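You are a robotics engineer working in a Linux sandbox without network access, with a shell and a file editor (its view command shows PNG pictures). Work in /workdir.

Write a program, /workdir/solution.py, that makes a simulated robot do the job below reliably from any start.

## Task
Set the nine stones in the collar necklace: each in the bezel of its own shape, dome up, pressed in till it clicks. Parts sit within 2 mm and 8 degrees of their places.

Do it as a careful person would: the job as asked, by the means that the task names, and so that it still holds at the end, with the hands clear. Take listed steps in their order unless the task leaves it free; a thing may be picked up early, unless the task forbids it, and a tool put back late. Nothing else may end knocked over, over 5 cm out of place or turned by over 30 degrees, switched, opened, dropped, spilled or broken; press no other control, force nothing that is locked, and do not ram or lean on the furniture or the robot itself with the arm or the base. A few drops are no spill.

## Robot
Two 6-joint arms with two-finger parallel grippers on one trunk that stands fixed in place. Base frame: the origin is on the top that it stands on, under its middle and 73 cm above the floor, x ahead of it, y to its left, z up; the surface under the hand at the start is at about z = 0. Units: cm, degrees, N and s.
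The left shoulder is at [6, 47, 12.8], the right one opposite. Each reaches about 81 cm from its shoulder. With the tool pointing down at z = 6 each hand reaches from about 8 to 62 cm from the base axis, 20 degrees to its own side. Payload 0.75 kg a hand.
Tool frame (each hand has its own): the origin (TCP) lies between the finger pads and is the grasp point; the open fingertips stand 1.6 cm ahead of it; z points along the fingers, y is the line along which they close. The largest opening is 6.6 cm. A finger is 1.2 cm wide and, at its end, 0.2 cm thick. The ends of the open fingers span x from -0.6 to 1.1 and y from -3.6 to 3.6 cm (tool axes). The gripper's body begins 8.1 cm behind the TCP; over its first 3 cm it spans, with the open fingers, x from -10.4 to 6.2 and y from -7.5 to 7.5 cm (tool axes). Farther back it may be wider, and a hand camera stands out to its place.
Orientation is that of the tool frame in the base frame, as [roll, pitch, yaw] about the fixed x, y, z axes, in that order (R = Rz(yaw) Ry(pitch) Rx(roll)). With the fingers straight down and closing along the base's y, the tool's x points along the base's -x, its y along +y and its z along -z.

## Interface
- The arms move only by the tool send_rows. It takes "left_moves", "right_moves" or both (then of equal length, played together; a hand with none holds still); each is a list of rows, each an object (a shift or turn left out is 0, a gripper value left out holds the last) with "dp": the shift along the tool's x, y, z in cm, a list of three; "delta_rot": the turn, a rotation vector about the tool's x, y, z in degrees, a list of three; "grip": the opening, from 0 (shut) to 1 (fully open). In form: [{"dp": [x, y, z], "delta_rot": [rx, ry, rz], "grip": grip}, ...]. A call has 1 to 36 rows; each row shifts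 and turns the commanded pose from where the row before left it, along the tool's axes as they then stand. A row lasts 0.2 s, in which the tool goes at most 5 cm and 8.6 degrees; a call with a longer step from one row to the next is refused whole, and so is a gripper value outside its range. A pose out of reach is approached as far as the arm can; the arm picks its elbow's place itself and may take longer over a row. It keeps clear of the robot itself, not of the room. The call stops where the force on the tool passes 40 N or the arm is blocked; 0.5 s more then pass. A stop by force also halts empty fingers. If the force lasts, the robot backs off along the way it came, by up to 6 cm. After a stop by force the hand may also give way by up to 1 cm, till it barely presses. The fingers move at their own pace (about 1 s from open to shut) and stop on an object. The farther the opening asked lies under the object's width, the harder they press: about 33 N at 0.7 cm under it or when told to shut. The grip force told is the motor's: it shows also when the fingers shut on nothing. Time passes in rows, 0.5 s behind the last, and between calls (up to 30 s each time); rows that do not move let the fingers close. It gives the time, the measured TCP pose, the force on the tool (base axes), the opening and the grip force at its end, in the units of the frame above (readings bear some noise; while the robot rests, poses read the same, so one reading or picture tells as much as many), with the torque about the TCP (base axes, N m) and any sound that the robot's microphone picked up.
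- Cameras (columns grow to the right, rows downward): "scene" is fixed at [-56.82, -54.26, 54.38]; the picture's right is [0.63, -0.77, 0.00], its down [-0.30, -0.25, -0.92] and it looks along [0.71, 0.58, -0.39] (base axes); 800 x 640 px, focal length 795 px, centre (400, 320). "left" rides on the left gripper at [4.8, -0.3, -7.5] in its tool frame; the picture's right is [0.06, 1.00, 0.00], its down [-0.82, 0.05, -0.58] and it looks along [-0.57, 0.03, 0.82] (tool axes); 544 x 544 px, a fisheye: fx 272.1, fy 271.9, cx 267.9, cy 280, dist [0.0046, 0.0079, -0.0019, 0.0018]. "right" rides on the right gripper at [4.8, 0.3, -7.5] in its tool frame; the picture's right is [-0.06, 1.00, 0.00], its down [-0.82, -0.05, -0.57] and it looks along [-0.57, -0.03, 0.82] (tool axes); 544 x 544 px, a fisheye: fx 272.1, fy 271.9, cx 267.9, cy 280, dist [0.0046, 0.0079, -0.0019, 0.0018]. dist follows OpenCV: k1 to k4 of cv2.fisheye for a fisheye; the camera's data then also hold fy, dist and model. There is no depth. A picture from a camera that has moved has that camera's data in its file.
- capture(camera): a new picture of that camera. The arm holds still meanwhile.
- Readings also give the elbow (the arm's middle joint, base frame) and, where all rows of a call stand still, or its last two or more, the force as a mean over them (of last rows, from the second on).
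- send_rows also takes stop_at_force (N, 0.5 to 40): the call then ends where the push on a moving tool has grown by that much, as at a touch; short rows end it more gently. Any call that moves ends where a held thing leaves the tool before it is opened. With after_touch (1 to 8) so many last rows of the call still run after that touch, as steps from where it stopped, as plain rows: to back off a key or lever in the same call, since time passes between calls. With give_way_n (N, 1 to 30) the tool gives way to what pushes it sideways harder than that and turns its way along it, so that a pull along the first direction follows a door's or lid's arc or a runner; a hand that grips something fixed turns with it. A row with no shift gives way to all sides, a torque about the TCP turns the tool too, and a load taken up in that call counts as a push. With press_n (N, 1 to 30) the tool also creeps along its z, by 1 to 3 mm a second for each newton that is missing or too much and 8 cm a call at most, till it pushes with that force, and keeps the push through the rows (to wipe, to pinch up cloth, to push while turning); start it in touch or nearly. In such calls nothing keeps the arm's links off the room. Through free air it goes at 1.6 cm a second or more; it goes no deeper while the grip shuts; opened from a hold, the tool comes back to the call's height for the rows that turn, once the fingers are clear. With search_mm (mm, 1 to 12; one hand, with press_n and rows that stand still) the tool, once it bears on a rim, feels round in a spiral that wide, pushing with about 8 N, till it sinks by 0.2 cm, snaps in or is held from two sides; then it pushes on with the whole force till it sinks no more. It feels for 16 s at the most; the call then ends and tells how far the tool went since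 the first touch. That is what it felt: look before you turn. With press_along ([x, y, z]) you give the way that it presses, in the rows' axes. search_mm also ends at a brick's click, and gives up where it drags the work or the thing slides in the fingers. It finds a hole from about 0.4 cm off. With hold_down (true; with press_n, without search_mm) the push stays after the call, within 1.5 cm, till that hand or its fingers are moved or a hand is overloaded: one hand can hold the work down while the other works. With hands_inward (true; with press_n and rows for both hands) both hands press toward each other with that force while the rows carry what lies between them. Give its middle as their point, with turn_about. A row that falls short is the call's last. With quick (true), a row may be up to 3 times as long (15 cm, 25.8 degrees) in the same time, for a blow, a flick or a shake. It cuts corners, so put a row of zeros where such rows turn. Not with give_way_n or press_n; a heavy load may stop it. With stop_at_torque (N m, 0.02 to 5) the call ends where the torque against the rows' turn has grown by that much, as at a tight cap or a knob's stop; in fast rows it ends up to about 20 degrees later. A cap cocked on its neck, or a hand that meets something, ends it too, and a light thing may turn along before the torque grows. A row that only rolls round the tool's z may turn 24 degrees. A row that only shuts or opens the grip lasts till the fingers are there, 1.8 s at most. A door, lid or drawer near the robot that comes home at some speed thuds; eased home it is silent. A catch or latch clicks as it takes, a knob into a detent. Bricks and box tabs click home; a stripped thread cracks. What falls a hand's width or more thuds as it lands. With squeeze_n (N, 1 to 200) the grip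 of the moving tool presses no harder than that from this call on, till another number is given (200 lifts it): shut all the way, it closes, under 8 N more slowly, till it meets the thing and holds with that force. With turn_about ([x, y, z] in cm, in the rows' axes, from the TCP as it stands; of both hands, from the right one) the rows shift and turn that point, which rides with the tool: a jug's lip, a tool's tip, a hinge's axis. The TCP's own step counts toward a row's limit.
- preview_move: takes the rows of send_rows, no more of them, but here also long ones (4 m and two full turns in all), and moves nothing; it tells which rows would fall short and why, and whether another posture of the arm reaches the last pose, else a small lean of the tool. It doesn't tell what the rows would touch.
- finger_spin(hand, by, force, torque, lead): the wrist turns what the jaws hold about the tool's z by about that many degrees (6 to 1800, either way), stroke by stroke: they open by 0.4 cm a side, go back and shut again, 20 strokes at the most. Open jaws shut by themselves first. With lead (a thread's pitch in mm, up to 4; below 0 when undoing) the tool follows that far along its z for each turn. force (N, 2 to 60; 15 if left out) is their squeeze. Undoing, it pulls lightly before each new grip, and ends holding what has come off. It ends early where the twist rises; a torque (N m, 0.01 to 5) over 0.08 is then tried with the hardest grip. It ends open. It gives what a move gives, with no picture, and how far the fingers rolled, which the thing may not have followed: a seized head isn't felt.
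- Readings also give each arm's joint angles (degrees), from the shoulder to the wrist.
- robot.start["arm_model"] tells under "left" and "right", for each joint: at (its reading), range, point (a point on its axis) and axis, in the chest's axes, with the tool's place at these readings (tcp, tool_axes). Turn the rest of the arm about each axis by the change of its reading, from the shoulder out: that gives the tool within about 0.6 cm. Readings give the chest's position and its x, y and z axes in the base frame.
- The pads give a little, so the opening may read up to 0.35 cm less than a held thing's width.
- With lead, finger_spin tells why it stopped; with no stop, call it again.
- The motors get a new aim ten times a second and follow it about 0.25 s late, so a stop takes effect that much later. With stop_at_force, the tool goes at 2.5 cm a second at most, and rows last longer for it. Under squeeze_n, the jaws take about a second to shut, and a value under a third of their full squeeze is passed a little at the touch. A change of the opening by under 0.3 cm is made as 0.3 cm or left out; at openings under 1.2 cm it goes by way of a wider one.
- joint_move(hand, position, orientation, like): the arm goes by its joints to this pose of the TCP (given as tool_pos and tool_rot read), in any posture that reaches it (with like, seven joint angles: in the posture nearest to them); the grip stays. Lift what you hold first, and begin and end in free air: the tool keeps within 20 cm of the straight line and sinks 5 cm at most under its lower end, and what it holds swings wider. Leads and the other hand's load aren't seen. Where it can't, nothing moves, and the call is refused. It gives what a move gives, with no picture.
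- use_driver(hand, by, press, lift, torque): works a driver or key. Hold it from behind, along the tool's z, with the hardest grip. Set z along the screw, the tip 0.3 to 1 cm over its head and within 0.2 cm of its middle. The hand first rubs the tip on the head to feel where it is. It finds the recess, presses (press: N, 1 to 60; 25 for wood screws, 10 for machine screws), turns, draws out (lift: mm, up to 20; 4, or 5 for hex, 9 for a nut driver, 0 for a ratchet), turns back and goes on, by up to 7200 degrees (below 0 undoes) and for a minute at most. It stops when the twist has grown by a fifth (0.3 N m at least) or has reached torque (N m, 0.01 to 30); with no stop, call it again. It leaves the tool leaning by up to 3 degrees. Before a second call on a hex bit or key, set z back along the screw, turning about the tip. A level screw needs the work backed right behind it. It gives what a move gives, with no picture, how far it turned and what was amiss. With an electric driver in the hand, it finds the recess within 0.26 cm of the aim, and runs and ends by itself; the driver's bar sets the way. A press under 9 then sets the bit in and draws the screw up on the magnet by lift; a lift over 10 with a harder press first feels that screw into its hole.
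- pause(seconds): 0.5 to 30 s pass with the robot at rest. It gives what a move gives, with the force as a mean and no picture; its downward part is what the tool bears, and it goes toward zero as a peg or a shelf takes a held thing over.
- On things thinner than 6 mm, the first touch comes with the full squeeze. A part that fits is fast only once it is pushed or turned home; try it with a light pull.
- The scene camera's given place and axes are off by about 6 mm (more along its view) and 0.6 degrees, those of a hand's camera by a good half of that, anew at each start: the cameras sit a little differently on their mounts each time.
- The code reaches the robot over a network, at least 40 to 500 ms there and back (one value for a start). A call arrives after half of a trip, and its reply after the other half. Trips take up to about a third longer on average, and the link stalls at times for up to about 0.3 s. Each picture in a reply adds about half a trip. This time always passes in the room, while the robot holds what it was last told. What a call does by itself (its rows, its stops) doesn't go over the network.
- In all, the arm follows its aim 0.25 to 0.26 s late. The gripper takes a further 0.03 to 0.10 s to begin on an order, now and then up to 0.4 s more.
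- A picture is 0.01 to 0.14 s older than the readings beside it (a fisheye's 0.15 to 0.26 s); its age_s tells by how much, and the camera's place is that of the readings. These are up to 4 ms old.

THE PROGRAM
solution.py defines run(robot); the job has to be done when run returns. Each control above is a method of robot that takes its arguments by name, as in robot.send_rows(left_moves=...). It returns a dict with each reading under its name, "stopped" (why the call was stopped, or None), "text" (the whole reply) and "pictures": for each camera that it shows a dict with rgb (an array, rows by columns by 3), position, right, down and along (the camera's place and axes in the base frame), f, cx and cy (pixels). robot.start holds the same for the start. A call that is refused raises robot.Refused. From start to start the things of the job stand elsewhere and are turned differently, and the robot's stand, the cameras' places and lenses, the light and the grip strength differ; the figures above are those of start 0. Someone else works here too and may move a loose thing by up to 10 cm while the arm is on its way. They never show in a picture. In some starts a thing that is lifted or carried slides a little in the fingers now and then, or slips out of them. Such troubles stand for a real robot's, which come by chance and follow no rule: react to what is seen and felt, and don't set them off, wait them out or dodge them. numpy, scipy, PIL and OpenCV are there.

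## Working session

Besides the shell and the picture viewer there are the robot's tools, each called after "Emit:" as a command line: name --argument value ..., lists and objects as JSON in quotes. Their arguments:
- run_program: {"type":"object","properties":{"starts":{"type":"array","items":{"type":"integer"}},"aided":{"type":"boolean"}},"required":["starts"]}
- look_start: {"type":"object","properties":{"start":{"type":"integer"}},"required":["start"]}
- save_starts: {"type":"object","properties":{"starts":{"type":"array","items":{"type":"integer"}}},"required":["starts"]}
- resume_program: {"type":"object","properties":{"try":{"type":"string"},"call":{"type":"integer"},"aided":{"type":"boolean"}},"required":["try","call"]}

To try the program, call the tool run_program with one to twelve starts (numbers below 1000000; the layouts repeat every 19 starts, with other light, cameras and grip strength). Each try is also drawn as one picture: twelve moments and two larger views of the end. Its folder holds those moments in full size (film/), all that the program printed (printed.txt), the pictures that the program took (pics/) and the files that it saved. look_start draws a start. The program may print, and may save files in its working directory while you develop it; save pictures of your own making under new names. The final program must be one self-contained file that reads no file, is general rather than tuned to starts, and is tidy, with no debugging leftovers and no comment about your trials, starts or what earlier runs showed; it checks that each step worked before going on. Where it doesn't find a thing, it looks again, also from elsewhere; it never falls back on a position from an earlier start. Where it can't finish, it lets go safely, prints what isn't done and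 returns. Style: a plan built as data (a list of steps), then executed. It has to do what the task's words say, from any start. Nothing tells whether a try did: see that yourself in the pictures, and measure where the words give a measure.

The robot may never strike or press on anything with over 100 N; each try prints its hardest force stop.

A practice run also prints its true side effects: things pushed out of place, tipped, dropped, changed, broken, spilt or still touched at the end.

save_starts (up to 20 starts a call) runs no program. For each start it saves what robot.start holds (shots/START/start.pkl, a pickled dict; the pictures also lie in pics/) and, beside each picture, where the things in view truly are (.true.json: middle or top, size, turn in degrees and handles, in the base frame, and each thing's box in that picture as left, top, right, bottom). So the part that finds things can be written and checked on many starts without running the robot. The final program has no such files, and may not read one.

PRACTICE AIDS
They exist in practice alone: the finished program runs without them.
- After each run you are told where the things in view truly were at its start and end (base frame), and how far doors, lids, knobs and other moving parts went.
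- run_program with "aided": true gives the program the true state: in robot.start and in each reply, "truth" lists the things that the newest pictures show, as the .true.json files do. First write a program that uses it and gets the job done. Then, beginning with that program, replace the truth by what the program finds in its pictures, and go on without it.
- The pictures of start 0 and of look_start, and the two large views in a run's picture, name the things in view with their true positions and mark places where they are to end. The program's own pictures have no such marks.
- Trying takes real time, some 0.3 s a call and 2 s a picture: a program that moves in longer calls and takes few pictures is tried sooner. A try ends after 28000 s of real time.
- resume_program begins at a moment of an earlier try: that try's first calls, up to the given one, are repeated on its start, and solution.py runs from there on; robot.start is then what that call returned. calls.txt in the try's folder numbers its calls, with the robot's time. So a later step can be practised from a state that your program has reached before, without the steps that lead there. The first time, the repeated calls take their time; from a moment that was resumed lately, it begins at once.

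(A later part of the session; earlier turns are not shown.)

```bash
cd /workdir; cat dev/p3_arm.py
```

```text
# ---------------------------------------------------------------------------------------------------
# Arms. The hand's frame lies between the fingertips, with x towards the camera and z up the fingers.

HAND = pose(FINGERTIP) @ FACE_DOWN  # in the tool's frame
MOVING_JOINTS = [0, 1, 3, 4, 5, 6]  # of the seven that are read
STIFFNESS = np.array([43, 265, 227, 78, 37, 10.4])  # N m for each radian that a joint is held off its aim
ELBOW_WEIGHT, HAND_WEIGHT = 5.5, 8.7
FRICTION = np.array([0.28, 0.12, 0.12, 0, 0, 0])  # how far a joint trails its aim
LOAD_FRICTION = np.array([0, 0.48, 0.48, 0, 0, 0])  # and by what share of its sag besides
STICKING = np.array([0.05, 0.05, 0.06, 0, 0, 0])  # a joint doesn't follow a smaller step
SCATTER = np.array([0.06, 0.13, 0.17, 0.1, 0.18, 0.22])  # of where a joint comes to rest
# What the readings may be off by: the six joints, the arm's stand and the hand on the wrist.
ERROR_SIGMAS = np.r_[1, 0.7, 1, 3, 3, 3, 3, 3, 1.2, 0.2, 0.2, 4, 0.15, 0.15, 0.15, 0.35, 0.35, 0.35]
SIGHTING_SIGMAS = np.array([0.03, 0.03, 0.04, 0.15, 0.15, 0.15])
ROW_SHIFT, ROW_TURN, MOST_ROWS = 3.2, 6.5, 36
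BODY_MARGIN = 0.6  # kept from where the robot itself would stop the hand
STILL = {"dp": [0, 0, 0]}


class Trouble(Exception):
    """A step did not work."""


def row(start, end):
    step = to_twist(inverse(start) @ end)
    return {"dp": step[:3].tolist(), "delta_rot": step[3:].tolist()}


class Lag:
    """Learns, with a Kalman filter for each joint, by how much more than expected its aim has to lead it:
    at all times, and along the way that it turns."""

    def __init__(self):
        self.state = np.zeros((6, 2))
        self.spread = np.zeros((6, 2, 2))
        self.doubt(0.3)

    def lead(self, way):
        return self.state[:, 0] + way * self.state[:, 1]

    def doubt(self, by):
        self.spread[:, 0, 0] += by ** 2
        self.spread[:, 1, 1] += (0.5 * by * (FRICTION > 0)) ** 2

    def learn(self, step, way, short):
        size = min(abs(step[:5]).max() + 0.2 * abs(step[5]), 50)
        self.doubt(0.025 + 0.003 * size)
        terms = np.c_[np.ones(6), way] * ((way != 0) | (FRICTION == 0))[:, None]
        gain = np.einsum("jab,jb->ja", self.spread, terms)
        variance = np.sum(gain * terms, axis=1) + SCATTER ** 2 + (0.004 * size) ** 2
        self.state += gain * (np.clip(short, -0.6, 0.6) / variance)[:, None]
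        self.spread -= np.einsum("ja,jb,j->jab", gain, gain, 1 / variance)


class Arm:
    """One arm: where its hand truly is, what its camera sees, and moves that allow for its soft joints."""

    def __init__(self, robot, side):
        self.robot, self.side = robot, side
        self.sign = 1 if side == "left" else -1
        start, model = robot.start, robot.start["arm_model"][side]
        chest = pose(start["chest position"])
        chest[:3, :3] = np.transpose(start["chest axes"])
        self.zero = np.array(model["at"])[MOVING_JOINTS]
        self.limits = np.array(model["range"])[MOVING_JOINTS]
        self.pivots = transform(chest, model["point"])[MOVING_JOINTS]
        self.axes = unit(np.array(model["axis"])[MOVING_JOINTS] @ chest[:3, :3].T)
        self.tool = chest @ pose(model["tcp"])
        self.tool[:3, :3] = Rotation.from_matrix(chest[:3, :3] @ np.transpose(model["tool_axes"])).as_matrix()
        self.clicks = 0
        self.read(start)

        self.lag = Lag()
        self.aim = None  # the commanded pose, where it is known
        self.mount = inverse(self.reading) @ camera_pose(start["pictures"][side])
        self.finger_fits, self.sightings = [], []
        self.errors, self.centre = np.zeros(len(ERROR_SIGMAS)), np.eye(4)

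    # Kinematics

    def chain(self, joints):
        """The tool's pose as it is read at these joint angles, and each joint's axis and a point on it."""
        link, axes, pivots = np.eye(4), [], []
        for axis, pivot, angle in zip(self.axes, self.pivots, joints - self.zero):
            axes.append(link[:3, :3] @ axis)
            pivots.append(transform(link, pivot))
            turn = pose(turn=axis * angle)
            turn[:3, 3] = pivot - turn[:3, :3] @ pivot
            link = link @ turn
        return link @ self.tool, np.array(axes), np.array(pivots)

    def tool_and_slopes(self, joints):
        tool, axes, pivots = self.chain(joints)
        return tool, np.c_[np.radians(np.cross(axes, tool[:3, 3] - pivots)), axes].T

    def solve(self, tool, joints):
        """The joint angles, near the given ones, at which the tool is read at this pose."""
        for _ in range(40):
            now, slopes = self.tool_and_slopes(joints)
            miss = np.r_[tool[:3, 3] - now[:3, 3], to_twist(tool @ inverse(now))[3:]]
            step = np.linalg.solve(slopes.T @ slopes + 1e-6 * np.eye(6), slopes.T @ miss)
            joints = joints + step * 10 / max(abs(step).max(), 10)
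            if abs(step).max() < 1e-4:
                break
        return joints

    def ends(self, errors):
        """What comes before and what after the chain of joints, to give the hand's true pose."""
        return self.centre @ from_twist(errors[6:12]) @ inverse(self.centre), from_twist(errors[12:]) @ HAND

    def hand_at(self, joints, errors):
        before, after = self.ends(errors)
        return before @ self.chain(joints + errors[:6])[0] @ after

    def tool_for(self, hand):
        before, after = self.ends(self.errors)
        return inverse(before) @ hand @ inverse(after)

    def joints_for(self, hand):
        joints = self.solve(self.tool_for(hand), self.joints) - self.errors[:6]
        return np.r_[joints[:5], wrap(joints[5])]

    @property
    def hand(self):
        return self.hand_at(self.joints, self.errors)

    def spare_reach(self, hand):
        """How much farther the arm could stretch with its hand at this pose."""
        shoulder, elbow, wrist = self.pivots[[1, 2, 4]]
        there = transform(self.tool_for(hand) @ inverse(self.tool), wrist)
        return np.linalg.norm(elbow - shoulder) + np.linalg.norm(wrist - elbow) - np.linalg.norm(there - shoulder)

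    def reaches(self, hand):
        if self.spare_reach(hand) < 0.6:
            return False
        joints = self.joints_for(hand)
        return bool(np.all((joints > self.limits[:, 0] + 2) & (joints < self.limits[:, 1] - 2)))

    def path(self, first, last):
        """Joint angles, a set for each row, that take the tool in a straight line from one set to another."""
        unrolled = np.r_[np.ones(5), 0]
        start, end = self.chain(first * unrolled)[0], self.chain(last * unrolled)[0]
        shift, turn, roll = end[:3, 3] - start[:3, 3], to_twist(end @ inverse(start))[3:], last[5] - first[5]
        roll_axis = self.chain(first)[1][5]
        size = max(np.linalg.norm(shift) / ROW_SHIFT, np.linalg.norm(turn + roll * roll_axis) / ROW_TURN)
        count = 2 if size < 1 else int(np.ceil(size + 2))
        paces = np.minimum(np.minimum(np.arange(count) + 1, count - np.arange(count)), 3)
        joints, path = first * unrolled, []
        for share in np.cumsum(paces) / paces.sum():
            tool = pose(turn=share * turn) @ start
            tool[:3, 3] = start[:3, 3] + share * shift
            joints = self.solve(tool, joints)
            path.append(joints + (1 - unrolled) * (first[5] + share * roll))
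        return path

    def without_sticking(self, goal):
        """Nearly the same place, reached with no joint making a step that it wouldn't follow."""
        slopes = self.tool_and_slopes(goal)[1] * np.array([1, 1, 0.5, 0.03, 0.03, 0.03])[:, None]
        step = wanted = goal - self.joints
        free = np.ones(6, bool)
        while np.any(small := free & (abs(step) < STICKING)):
            free[np.argmax(small)] = False
            step = np.zeros(6)
            step[free] = np.linalg.lstsq(slopes[:, free], slopes @ wanted, rcond=None)[0]
        return self.joints + step

    def aim_for(self, joints, way=0, force=0):
        """The pose to command, so that the joints, turning this way, rest at these angles and push down."""
        tool, axes, pivots = self.chain(joints)

        def give(point, weight):
            return np.degrees(np.sum(axes * np.cross(point - pivots, (0, 0, -weight)), axis=1) / 100 / STIFFNESS)

        sag = give(pivots[2], ELBOW_WEIGHT) * (np.arange(6) < 2) + give((pivots[4] + tool[:3, 3]) / 2, HAND_WEIGHT)
        lead = way * (FRICTION + LOAD_FRICTION * abs(sag)) + self.lag.lead(way)
        return self.chain(joints - sag + lead + give(tool[:3, 3], force))[0]

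    # Seeing

    @property
    def calibrated(self):
        return len(self.sightings) >= 3 and bool(self.finger_fits)

    def picture(self, data):
        return Picture(data, self.hand @ inverse(HAND) @ self.mount, self.mount, self.opening)

    def look(self):
        return self.picture(self.robot.capture(camera=self.side)["pictures"][self.side])

    def measure_mount(self, data):
        """Works out, from a picture of the open fingers, where the camera sits on the hand."""
        fit = fit_fingers(self.picture(data), self.mount, self.opening)
        if fit.match > 0.5:
            self.finger_fits.append(fit)
            self.mount[:3, 3] = np.average([inverse(fit.pose)[:3, 3] for fit in self.finger_fits], axis=0,
                                           weights=[fit.match ** 12 for fit in self.finger_fits])

    def calibrate(self, necklace, fit):
        """Adds a sighting of the necklace, and works out the readings' errors anew from all of them."""
        if not self.sightings:
            self.centre = necklace
        whiten = inverse(np.linalg.cholesky(fit.spread + np.diag(SIGHTING_SIGMAS ** 2)))
        self.sightings.append((self.joints, necklace, inverse(fit.pose), whiten))

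        def misses(errors):
            rows = [errors / ERROR_SIGMAS]
            for joints, where, camera, weights in self.sightings:
                expected = inverse(self.hand_at(joints, errors) @ inverse(HAND) @ self.mount) @ where
                rows.append(weights @ to_twist(camera @ expected))
            return np.concatenate(rows)

        self.errors = optimize.least_squares(misses, self.errors, loss="soft_l1", f_scale=2, ftol=1e-5).x

    # Moving

    def read(self, reply):
        self.reading = pose(reply[f"{self.side}_tool_pos"])
        self.reading[:3, :3] = Rotation.from_euler("xyz", reply[f"{self.side}_tool_rot"], degrees=True).as_matrix()
        self.joints = self.solve(self.reading, np.array(reply[f"{self.side}_joint angles"])[MOVING_JOINTS])
        self.opening = reply[f"{self.side}_width"]
        self.clicks += any(line.startswith("heard") and ("snap" in line or "click" in line)
                           for line in reply.get("text", "").splitlines())

    def send(self, rows):
        aim, self.aim = self.aim, None
        for first in range(0, len(rows), MOST_ROWS):
            reply = self.robot.send_rows(**{f"{self.side}_moves": rows[first:first + MOST_ROWS]})
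            self.read(reply)
            if reply["stopped"] or "out of reach" in reply["text"]:
                raise Trouble(f"the {self.side} arm didn't finish its move ({reply['stopped'] or 'out of reach'})")
        self.aim = aim

    def know_aim(self):
        """Rows count from the commanded pose, which isn't read: where it isn't known, it is set anew."""
        if self.aim is None:
            aim = self.aim_for(self.joints)
            angles = Rotation.from_matrix(aim[:3, :3]).as_euler("xyz", degrees=True)
            try:
                self.read(self.robot.joint_move(hand=self.side, position=aim[:3, 3].tolist(), orientation=angles.tolist(),
                                                like=np.insert(self.joints, 2, 0).tolist()))
                self.aim = aim
            except self.robot.Refused:
                self.aim = self.reading

    def rows_to(self, aim, least=1):
        start, whole = self.aim, to_twist(inverse(self.aim) @ aim)
        count = max(int(max(np.linalg.norm(whole[:3]) / 4.8, np.linalg.norm(whole[3:]) / 8.4)) + 1, least)
        aims = [start @ from_twist(whole * step / count) for step in range(count + 1)]
        self.aim = aim
        return list(map(row, aims, aims[1:]))

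    def clears_body(self, hands):
        """Whether the hand can go through these poses, and a little nearer to the robot, without meeting it."""
        if not all(map(self.reaches, hands)):
            return False
        self.know_aim()
        corners = [self.joints] + [self.joints_for(hand) for hand in hands]
        aims = [self.aim]
        for joints in (j for leg in zip(corners, corners[1:]) for j in self.path(*leg)[::-4][::-1]):
            aim = self.aim_for(joints)
            to_body = min((self.pivots[0, :2] - aim[:2, 3], -aim[:2, 3]), key=np.linalg.norm)
            aims.append(pose(np.r_[BODY_MARGIN * unit(to_body), 0]) @ aim)
        reply = self.robot.preview_move(**{f"{self.side}_moves": list(map(row, aims, aims[1:]))[:MOST_ROWS]})
        return "fall short" not in reply["text"]

    def move(self, hand, opening=None, touching=False):
        """Moves the hand to a true pose, and learns from where it comes to rest unless it may touch there."""
        if not self.reaches(hand):
            raise Trouble(f"the {self.side} arm doesn't reach {hand[:3, 3].round(1)}")
        self.know_aim()
        start, goal = self.joints, self.without_sticking(self.joints_for(hand))
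        rows, way, last = [], np.zeros(6), start
        for joints in self.path(start, goal):
            moved = abs(joints - last) > 0.9 * STICKING
            way, last = np.where(moved, np.sign(joints - last), way), np.where(moved, joints, last)
            rows += self.rows_to(self.aim_for(joints, way))
        if opening is not None:
            rows[0]["grip"] = min(opening / FULL_OPENING, 1)
        self.send(rows + [STILL] * 2)
        if not touching:
            self.lag.learn(goal - start, way, goal - self.joints)

    def miss(self, hand):
        """How far the hand is from a pose, sideways or in height."""
        return max(apart(self.hand, hand), abs(self.hand[2, 3] - hand[2, 3]) / 1.5)

    def come_down(self, hand, within):
        """Reaches a pose exactly: from above, so that no joint has to turn back, and anew if it is missed."""
        for leeway in (1, 1.2, 1.5, 2, 2.5, 3):
            self.move(raised(hand, 0.6))
            self.move(hand)
            if self.miss(hand) < leeway * within:
                return
        raise Trouble(f"the {self.side} hand didn't get to {hand[:3, 3].round(1)}")

    def push(self, hand, force):
        """Aims so far beyond a pose that the soft joints, held there, push straight down with this force."""
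        goal = self.joints_for(hand)
        way = np.sign(self.joints_for(raised(hand, -1)) - goal) * (LOAD_FRICTION > 0) * (force > 0)
        self.know_aim()
        self.send(self.rows_to(self.aim_for(goal, way, force), 4) + [STILL] * 2)

    def grip(self, opening):
        self.send([{"grip": min(opening / FULL_OPENING, 1)}])
```

```bash
cd /workdir; cat dev/p4_job.py
```

```text
# ---------------------------------------------------------------------------------------------------
# The job

GRIP_HEIGHT = 0.4  # of the fingertips over the foot of the stone that they hold
GRIP_ROOM = 1.0  # the fingers open this much wider than a stone to take it
RESTING = 2.7  # height of a stone's foot in its bezel before it is pressed
CARRY = 5.0  # height of a carried stone's foot
TRAVEL = 5.8  # least height of the empty fingertips on their way
PUSHES = (8, 20, 26, 32)
BOARD_HALF = np.array([13.0, 27.0])
LEANS = (0, 15, -15, 28, -28)  # of the hand about its closing line, to get past the robot's body
LOOKOUTS = ((24, 20, 27), (36, 24, 24), (14, 24, 24), (28, 4, 19), (40, 10, 16))  # for the left hand
PARKED = (32, 47, 20)
FREE_SPOTS = ((-7.8, -8.6), (-7.8, 8.6), (2.5, -2.5), (2.5, 2.5))  # on the pad, in the necklace's frame
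MOST_SETBACKS = 6  # for one bezel or one arm
MOST_PLANS = 80


@dataclass(eq=False)
class Stone:
    shape: Shape
    pose: np.ndarray


@dataclass(eq=False)
class Order:
    """A stone on its way to its bezel, or to a free spot first."""
    stone: Stone
    bezel: Bezel
    arm: Arm
    spot: np.ndarray = None
    held: np.ndarray = None  # the stone's pose in the hand's frame
    width: float = None  # the opening that is read while it is held
    clicks: int = None  # how many the arm had heard before the stone went in


def outside_box(points, frame, half):
    """Level distance of points from a rectangle, below zero inside it."""
    beyond = abs(transform(inverse(frame), points)[:, :2]) - half
    return np.linalg.norm(np.maximum(beyond, 0), axis=1) + np.minimum(beyond.max(1), 0)


class Job:
    def __init__(self, robot):
        self.robot = robot
        self.arms = [Arm(robot, "right"), Arm(robot, "left")]
        self.necklace = self.board = None
        self.views, self.loose = [], []
        self.filled, self.clicked = {}, set()  # filled tells the order that brought each bezel its stone
        self.setbacks = Counter()
        self.in_hand = None  # the order whose stone is being carried
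        self.searched = self.inspected = False

    @property
    def empty(self):
        return [bezel for bezel in BEZELS if bezel not in self.filled]

    @property
    def ready_arms(self):
        return [arm for arm in self.arms if arm.calibrated]

    def seat(self, bezel):
        return self.necklace @ bezel.seat

    def goal(self, order):
        return self.seat(order.bezel) if order.spot is None else order.spot

    def support_at(self, point):
        """The height of the foot of a stone at this point, if it isn't on the bare table."""
        if outside_box([point], self.necklace, PAD_HALF)[0] > 0:
            return BOARD_TOP
        on_plate = any(apart(self.seat(bezel), pose(point)) < 2.6 for bezel in BEZELS)
        return RESTING + 0.05 if on_plate else PAD_TOP

    # Getting about

    def way_to(self, arm, hand, height=TRAVEL):
        """Poses that take the hand over all that is on the table, and past the robot's body; or None."""
        if apart(arm.hand, hand) < 1.5 and abs(wrap(yaw_of(arm.hand) - yaw_of(hand))) < 20:
            return [hand] if arm.clears_body([hand]) else None
        for over in (height, height + 4, height + 9):
            way = [at_height(end, over) for end in (arm.hand, hand) if end[2, 3] < over - 0.5] + [hand]
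            if arm.clears_body(way):
                return way
        return None

    def travel(self, arm, hand, opening=None, height=TRAVEL):
        way = self.way_to(arm, hand, height)
        if way is None:
            raise Trouble(f"the {arm.side} hand has no way to {hand[:3, 3].round(1)}")
        for corner in way:
            arm.move(corner, opening if apart(corner, hand) < 1e-6 else None)

    def hand_over(self, arm, point):
        """An upright pose of the hand over a point, as low as it travels and with little turning."""
        for height in (TRAVEL, TRAVEL + 3, TRAVEL + 7):
            hands = [level((*point[:2], height), yaw_of(arm.hand) + turn) for turn in sorted(range(-165, 181, 15), key=abs)]
            for hand in sorted(filter(arm.reaches, hands), key=lambda hand: abs(arm.joints_for(hand)[5]) > 160):
                if self.way_to(arm, hand):
                    return hand
        raise Trouble(f"the {arm.side} hand can't get over {np.round(point[:2], 1)}")

    def go_to(self, arm, place):
        self.travel(arm, level(np.multiply(place, (1, arm.sign, 1)), 180), FULL_OPENING)

    def park(self, arm):
        if apart(arm.hand, level(np.multiply(PARKED, (1, arm.sign, 1)))) > 5:
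            self.go_to(arm, PARKED)

    def make_room_for(self, arm):
        for other in self.arms:
            if other is not arm:
                self.park(other)

    # The necklace

    def sight_necklace(self, arm, picture):
        """The necklace's pose in the camera's frame, or None. Each sighting calibrates the arm further."""
        edges = necklace_edges(self.empty)

        def guesses():
            if arm.sightings:
                yield self.necklace, 0.0
                yield self.necklace, 1.5
            yield search_necklace(picture)[1], 1.2

        for guess, doubt in guesses():
            fit = fit_necklace(picture, guess, edges, doubt)
            if fit.match > 0.7 and fit.points > 70:
                break
        else:
            return None
        seen = picture.camera @ fit.pose
        if self.necklace is None:
            seen = level(picture.camera[:3, 3], yaw_of(seen)) @ pose(-inverse(fit.pose)[:3, 3])
            self.necklace = self.board = at_height(seen, 0)
        elif len(arm.sightings) >= 3 and apart(seen, self.necklace) > 1:
            self.necklace = at_height(level(seen[:3, 3], yaw_of(seen)), 0)
        arm.calibrate(self.necklace, fit)
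        return fit.pose

    def look_with_open_hand(self, arm):
        data = self.robot.capture(camera=arm.side)["pictures"][arm.side]
        arm.measure_mount(data)
        self.views.append((arm, arm.joints, arm.picture(data)))
        return self.sight_necklace(arm, self.views[-1][2]) is not None

    def find_necklace(self, arm):
        self.make_room_for(arm)
        for place in LOOKOUTS:
            self.go_to(arm, place)
            if self.look_with_open_hand(arm):
                return
        raise Trouble("the necklace wasn't found")

    def calibrate(self, arm):
        """Sights the necklace from near by, with the hand turned either way."""
        for x, heading in ((4, 180), (-3, 0), (0, 90 * arm.sign), (0, 180)):
            hand = level(self.necklace[:3, 3] + [x, 7 * arm.sign, 10], heading)
            if not arm.calibrated and arm.reaches(hand):
                self.travel(arm, hand)
                self.look_with_open_hand(arm)
        if not arm.calibrated:
            raise Trouble(f"the {arm.side} arm couldn't be calibrated")

    # Finding stones

    def new_spots(self, picture, shape, but=None):
        """Pixels and rough poses of what shows of this shape's colour and is no known stone, but this one."""
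        known = [(stone.pose, 2.5) for stone in self.loose if stone.shape is shape and stone is not but]
        known += [(self.seat(bezel), 1.8) for bezel in self.filled if bezel.shape is shape]
        spots = []
        for pixel in colour_spots(picture, shape):
            def foot_at(z):
                return level(picture.point_at(pixel, z + 0.6) - [0, 0, 0.6])

            if all(apart(foot_at(place[2, 3]), place) > margin for place, margin in known):
                place = foot_at(self.support_at(foot_at(PAD_TOP)[:3, 3]))
                spots.append((pixel, foot_at(0) if place[2, 3] < 1 and on_wood(picture, shape, place) else place))
        return spots

    def note_stones(self, picture, but=None):
        for shape in SHAPES:
            if shape is not but:
                self.loose += [Stone(shape, place) for _, place in self.new_spots(picture, shape)]

    def stones_missing(self):
        return any(sum(s.shape is shape for s in self.loose) < sum(b.shape is shape for b in self.empty)
                   for shape in SHAPES)

    def find_stones(self):
        self.searched = True
        for arm, joints, picture in reversed(self.views):
            picture.camera = arm.hand_at(joints, arm.errors) @ inverse(HAND) @ arm.mount
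            self.note_stones(picture)
        self.views = []
        arms = sorted(self.ready_arms, key=lambda arm: abs(arm.hand[1, 3]))
        for place in LOOKOUTS:
            for arm in arms:
                if self.stones_missing():
                    self.make_room_for(arm)
                    self.go_to(arm, place)
                    self.note_stones(arm.look())

    def measure(self, arm, stone):
        """Measures the stone of this shape that shows nearest to its last place. Tells whether one does."""
        picture = arm.look()
        found = [measure_stone(picture, stone.shape, pixel, place[2, 3])
                 for pixel, place in self.new_spots(picture, stone.shape, stone) if apart(place, stone.pose) < 12]
        found = [seen for seen, match in found if match > 0.6]
        if not found:
            return False
        stone.pose = min(found, key=lambda seen: apart(seen, stone.pose))
        self.note_stones(picture, stone.shape)
        return True

    # Choosing grips

    def finger_room(self, hand, opening, stone):
        """How near the fingers come to anything but this stone."""
        points = transform(hand, [(x * (0.6 + 0.3 * z), side * (opening / 2 + 0.2 + 0.45 * z), z)
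                                  for x in (-1, 0, 1) for side in (-1, 1) for z in (0, 0.45, 0.9)])
        things = [(outside_box(points, self.board, BOARD_HALF), BOARD_RIM),
                  (outside_box(points, self.necklace, PAD_HALF), PAD_TOP)]
        stones = [(s.shape, s.pose) for s in self.loose if s is not stone]
        stones += [(bezel.shape, self.seat(bezel)) for bezel in self.filled]
        for shape, place in stones:
            things.append((np.linalg.norm(points[:, :2] - place[:2, 3], axis=1) - shape.radius - 0.1,
                           place[2, 3] + STONE_HEIGHT))
        return min(np.where(points[:, 2] < top, distance, np.inf).min() for distance, top in things)

    def grip_cost(self, arm, hand, opening, stone):
        """How awkward a grip is; infinite where the arm can't take it."""
        if not arm.reaches(at_height(hand, TRAVEL)):
            return np.inf
        return max(abs(arm.joints_for(hand)[5]) - 155, 0) / 5 + 8 * max(0.7 - self.finger_room(hand, opening, stone), 0)

    def choose_grip(self, order):
        """The hand's pose to take the stone, the stone's pose in the hand that this gives, and its width."""
        arm, stone, shape, goal = order.arm, order.stone, order.stone.shape, self.goal(order)
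        inwards = np.degrees(np.arctan2(*(transform(self.necklace, (-1.5, 0, 0)) - goal[:3, 3])[1::-1]))
        for lean in LEANS:
            grips, taking, setting = {}, {}, {}
            for yaw in shape.grip_yaws:
                height = GRIP_HEIGHT + 0.4 * np.sin(np.radians(abs(lean)))
                grips[yaw] = level((shape.grip_x, 0, height), yaw) @ pose(turn=(0, lean, 0))
                take, put = stone.pose @ grips[yaw], goal @ grips[yaw]
                taking[yaw] = self.grip_cost(arm, take, shape.width(yaw) + GRIP_ROOM, stone)
                taking[yaw] += abs(wrap(yaw_of(take) - yaw_of(arm.hand))) / 120
                setting[yaw] = self.grip_cost(arm, put, shape.width(yaw) + 0.2, stone)
                setting[yaw] += 1 - np.cos(np.radians(yaw_of(put) - inwards))
            choices = [min((taking[a] + setting[b], a, b) for b in grips if (a - b) % shape.period == 0) for a in grips]
            for cost, take, put in sorted(choices):
                if np.isfinite(cost) and self.way_to(arm, stone.pose @ grips[take]):
                    return stone.pose @ grips[take], inverse(grips[put]), shape.width(take)
        raise Trouble(f"no grip was found for a {shape.name} stone")

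    # Setting a stone

    def pick_up(self, order):
        arm, stone = order.arm, order.stone
        self.make_room_for(arm)
        for _ in range(4):
            self.travel(arm, self.hand_over(arm, stone.pose[:3, 3]), FULL_OPENING)
            if not self.measure(arm, stone):
                self.forget(stone)
                raise Trouble(f"a {stone.shape.name} stone isn't where it was")
            if apart(stone.pose, arm.hand) < 3:
                break
        hand, held, width = self.choose_grip(order)
        over = raised(hand, STONE_HEIGHT - GRIP_HEIGHT + 0.35)
        self.travel(arm, at_height(hand, max(over[2, 3] + 1.2, 4.8)), width + GRIP_ROOM, 4.8)
        arm.move(over)
        if arm.miss(over) > 0.18:
            arm.come_down(over, 0.18)
        arm.move(hand)
        if arm.miss(hand) > 0.13:
            arm.come_down(hand, 0.1)
        arm.grip(0)
        self.forget(stone)
        if not -0.45 < arm.opening - width < 0.25:
            raise Trouble(f"the grip on a {stone.shape.name} stone failed")
        order.held, order.width = pose((inverse(arm.hand) @ hand)[:3, 3] * (1, 0, 1)) @ held, arm.opening
        self.in_hand = order

    def forget(self, stone):
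        self.loose.remove(stone)
        self.searched = False

    def measure_in_hand(self, order):
        """Measures the stone in the fingers against the necklace, in one picture."""
        arm, shape = order.arm, order.stone.shape
        if abs(arm.opening - order.width) > 0.4:
            raise Trouble(f"a {shape.name} stone has left the fingers")
        picture = arm.look()
        guess = inverse(picture.camera) @ arm.hand @ order.held
        stone = fit_stone(picture, shape, guess, [0.2, 0.2, 0.12, 1.5, 1.5, 5], (12, 8, 6, 4, 2.5, 2))
        if stone.match < 0.5:
            raise Trouble(f"a {shape.name} stone doesn't show in the fingers")
        necklace = self.sight_necklace(arm, picture)
        camera = picture.camera if necklace is None else self.necklace @ inverse(necklace)
        order.held = inverse(arm.hand) @ camera @ stone.pose

    def carry(self, order):
        arm = order.arm
        for _ in range(3):
            self.travel(arm, at_height(self.goal(order), CARRY) @ inverse(order.held), height=CARRY + GRIP_HEIGHT)
            self.measure_in_hand(order)
            if apart(arm.hand @ order.held, self.goal(order)) < 0.9:
                return
        raise Trouble(f"a {order.stone.shape.name} stone didn't get over its place")

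    def let_go(self, arm):
        self.in_hand = None
        arm.grip(arm.opening + 0.7)
        arm.move(raised(arm.hand, 1.2))
        arm.move(at_height(arm.hand, TRAVEL))

    def put_down(self, order):
        arm = order.arm
        hand = order.spot @ inverse(order.held)
        arm.come_down(raised(hand, 0.3), 0.15)
        arm.move(raised(hand, -0.05), touching=True)
        self.let_go(arm)
        order.stone.pose = order.spot
        self.loose.append(order.stone)

    def lower_in(self, order):
        """Lowers the stone into its bezel. Where it stays on the rim, it is lifted and measured again."""
        arm, order.clicks = order.arm, order.arm.clicks
        for attempt in range(3):
            if attempt:
                arm.move(raised(arm.hand, 1.0))
                self.carry(order)
            hand = at_height(self.seat(order.bezel), RESTING) @ inverse(order.held)
            arm.come_down(raised(hand, BEZEL_RIM - RESTING + 0.2), 0.08)
            arm.move(raised(hand, -0.18), touching=True)
            if arm.hand[2, 3] < hand[2, 3] + 0.25:
                break
        self.let_go(arm)
        self.filled[order.bezel] = order
        self.inspected = False

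    def check_seat(self, order):
        """Makes sure that the stone lies in its bezel."""
        arm, shape, bezel = order.arm, order.stone.shape, order.bezel
        picture = arm.look()
        necklace = self.sight_necklace(arm, picture)
        necklace = inverse(picture.camera) @ self.necklace if necklace is None else necklace
        resting = necklace @ at_height(bezel.seat, RESTING)
        fit = fit_stone(picture, shape, resting, [0.3, 0.3, 0.08, 3, 3, 5])
        off = inverse(resting) @ fit.pose
        if fit.match < 0.6 or np.linalg.norm(transform(off, (0, 0, 1))[:2]) > 0.22 or abs(yaw_of(off)) > 8:
            self.vacate(bezel)
            self.note_stones(picture)
            raise Trouble(f"a {shape.name} stone isn't in its bezel")

    def vacate(self, bezel):
        del self.filled[bezel]
        self.clicked.discard(bezel)
        self.searched = False

    def press(self, order):
        """Pushes the stone straight down with the shut fingertips, harder and harder, till it clicks."""
        arm, bezel = order.arm, order.bezel
        top = at_height(self.hand_over(arm, self.seat(bezel)[:3, 3]), RESTING + STONE_HEIGHT)
        self.travel(arm, at_height(top, TRAVEL), 0)
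        arm.come_down(raised(top, 0.3), 0.08)
        if arm.opening > 0.3:
            raise Trouble(f"the {arm.side} fingers don't shut")
        arm.move(raised(top, -0.1), touching=True)
        for force in PUSHES:
            if arm.clicks == order.clicks:
                arm.push(raised(top, -0.05), force)
        on_rim = arm.hand[2, 3] > top[2, 3] + 0.05
        arm.push(top, 0)
        if arm.clicks > order.clicks:
            self.clicked.add(bezel)
        elif on_rim:
            self.vacate(bezel)
            self.loose.append(Stone(bezel.shape, at_height(self.seat(bezel), RESTING)))
        arm.move(raised(top, 0.8))
        arm.move(at_height(top, TRAVEL))
        if bezel not in self.clicked:
            raise Trouble(f"a {bezel.shape.name} stone didn't click")

    def return_to_bezel(self, order):
        self.make_room_for(order.arm)
        self.travel(order.arm, self.hand_over(order.arm, self.seat(order.bezel)[:3, 3]), FULL_OPENING)

    def shows_filled(self, picture, bezel):
        middle = raised(self.seat(bezel), STONE_HEIGHT / 2)[:3, 3]
        return any(np.linalg.norm(picture.point_at(pixel, middle[2]) - middle) < 0.9
                   for pixel in colour_spots(picture, bezel.shape))

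    def inspect(self):
        """Looks the necklace over from above, and from near by where a stone doesn't show in its bezel."""
        self.inspected = True
        arm = min(self.ready_arms, key=lambda arm: abs(arm.hand[1, 3]))
        self.travel(arm, level(self.necklace[:3, 3] + [2, 7 * arm.sign, 10], 180), FULL_OPENING)
        overview = arm.look()
        for bezel, order in list(self.filled.items()):
            if not self.shows_filled(overview, bezel):
                self.return_to_bezel(order)
                if not self.shows_filled(order.arm.look(), bezel):
                    self.vacate(bezel)

    def set_aside(self, order):
        """Puts the stone on a free spot of the pad, if it is still between the fingers."""
        arm = order.arm
        arm.grip(0)
        if arm.opening < 1:
            self.in_hand = None
            return
        point = self.free_spot([arm])[:3, 3]
        order.spot = level(point, yaw_of(self.hand_over(arm, point) @ order.held))
        self.travel(arm, at_height(order.spot, CARRY) @ inverse(order.held))
        self.put_down(order)

    # Planning

    def free_spot(self, arms):
        spots = [self.necklace @ level((x, y, PAD_TOP), 90) for x, y in FREE_SPOTS]
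        return max(spots, key=lambda spot: (all(apart(spot, stone.pose) > 4 for stone in self.loose),
                                            min(arm.spare_reach(spot) for arm in arms)))

    def steps_for(self, stone, bezel):
        ends = [at_height(end, TRAVEL) for end in (stone.pose, self.seat(bezel))]
        arm = max(self.ready_arms, key=lambda arm: min(map(arm.spare_reach, ends)))
        steps = []
        if min(map(arm.spare_reach, ends)) < 3:
            giver, arm = (max(self.ready_arms, key=lambda arm: arm.spare_reach(end)) for end in ends)
            order = Order(stone, bezel, giver, self.free_spot((giver, arm)))
            steps += [(step, order) for step in (self.pick_up, self.carry, self.put_down)]
        order = Order(stone, bezel, arm)
        return steps + [(step, order) for step in (self.pick_up, self.carry, self.lower_in, self.check_seat, self.press)]

    def freeing_steps(self):
        """These follow a step that left a stone in the fingers or a hand down among the things."""
        if self.in_hand:
            return [(self.set_aside, self.in_hand)]
        return [(self.let_go, arm) for arm in self.arms if arm.hand[2, 3] < TRAVEL - 0.6]

    def scouting_steps(self):
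        steps = [(step, arm) for arm in reversed(self.arms) for step in (self.find_necklace, self.calibrate)
                 if not arm.calibrated and self.setbacks[arm] < MOST_SETBACKS]
        if steps or (self.ready_arms and self.stones_missing() and not self.searched):
            steps.append((self.find_stones,))
        return steps

    def setting_steps(self):
        """Stones in bezels are pressed first; of the others, those on the pad and those of the arm at work."""
        wanted = [bezel for bezel in BEZELS if bezel not in self.clicked and self.setbacks[bezel] < MOST_SETBACKS]
        steps = [(step, self.filled[bezel]) for bezel in wanted if bezel in self.filled
                 for step in (self.return_to_bezel, self.check_seat, self.press)]
        errands = []
        for shape in SHAPES:
            bezels = [bezel for bezel in wanted if bezel.shape is shape and bezel not in self.filled]
            stones = [stone for stone in self.loose if stone.shape is shape]
            ways = np.reshape([apart(self.seat(bezel), stone.pose) ** 2 for bezel in bezels for stone in stones],
                              (len(bezels), len(stones)))
            errands += [self.steps_for(stones[s], bezels[b]) for b, s in zip(*optimize.linear_sum_assignment(ways))]
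        at_work = min(self.arms, key=lambda arm: abs(arm.hand[1, 3]))
        errands.sort(key=lambda errand: (errand[0][1].stone.pose[2, 3] < PAD_TOP - 0.5,
                                         sum(order.arm is not at_work for _, order in (errand[0], errand[-1]))))
        return steps + [step for errand in errands for step in errand]

    def checking_steps(self):
        return [(self.inspect,)] if self.filled and not self.inspected else []

    def plan(self):
        """The steps that follow from what is known now, each a method with its arguments."""
        return self.freeing_steps() or self.scouting_steps() or self.setting_steps() or self.checking_steps()

    def execute(self, plan):
        """Takes the steps in their order, up to the first that doesn't work."""
        for step, *arguments in plan:
            try:
                step(*arguments)
            except (Trouble, self.robot.Refused) as trouble:
                print(f"Setback: {trouble}.")
                self.setbacks.update(subject.bezel if isinstance(subject, Order) else subject for subject in arguments)
                return

    def report(self):
        for bezel in BEZELS:
            if bezel not in self.clicked:
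                state = "its stone hasn't clicked" if bezel in self.filled else "it is empty"
                print(f"Not done: a {bezel.shape.name} bezel; {state}.")
        print(f"{len(self.clicked)} of {len(BEZELS)} stones are set.")


def run(robot):
    job = Job(robot)
    for _ in range(MOST_PLANS):
        plan = job.plan()
        if not plan:
            break
        job.execute(plan)
    job.execute(job.freeing_steps())
    for arm in job.arms:
        job.execute([(job.park, arm)])
    job.report()
```

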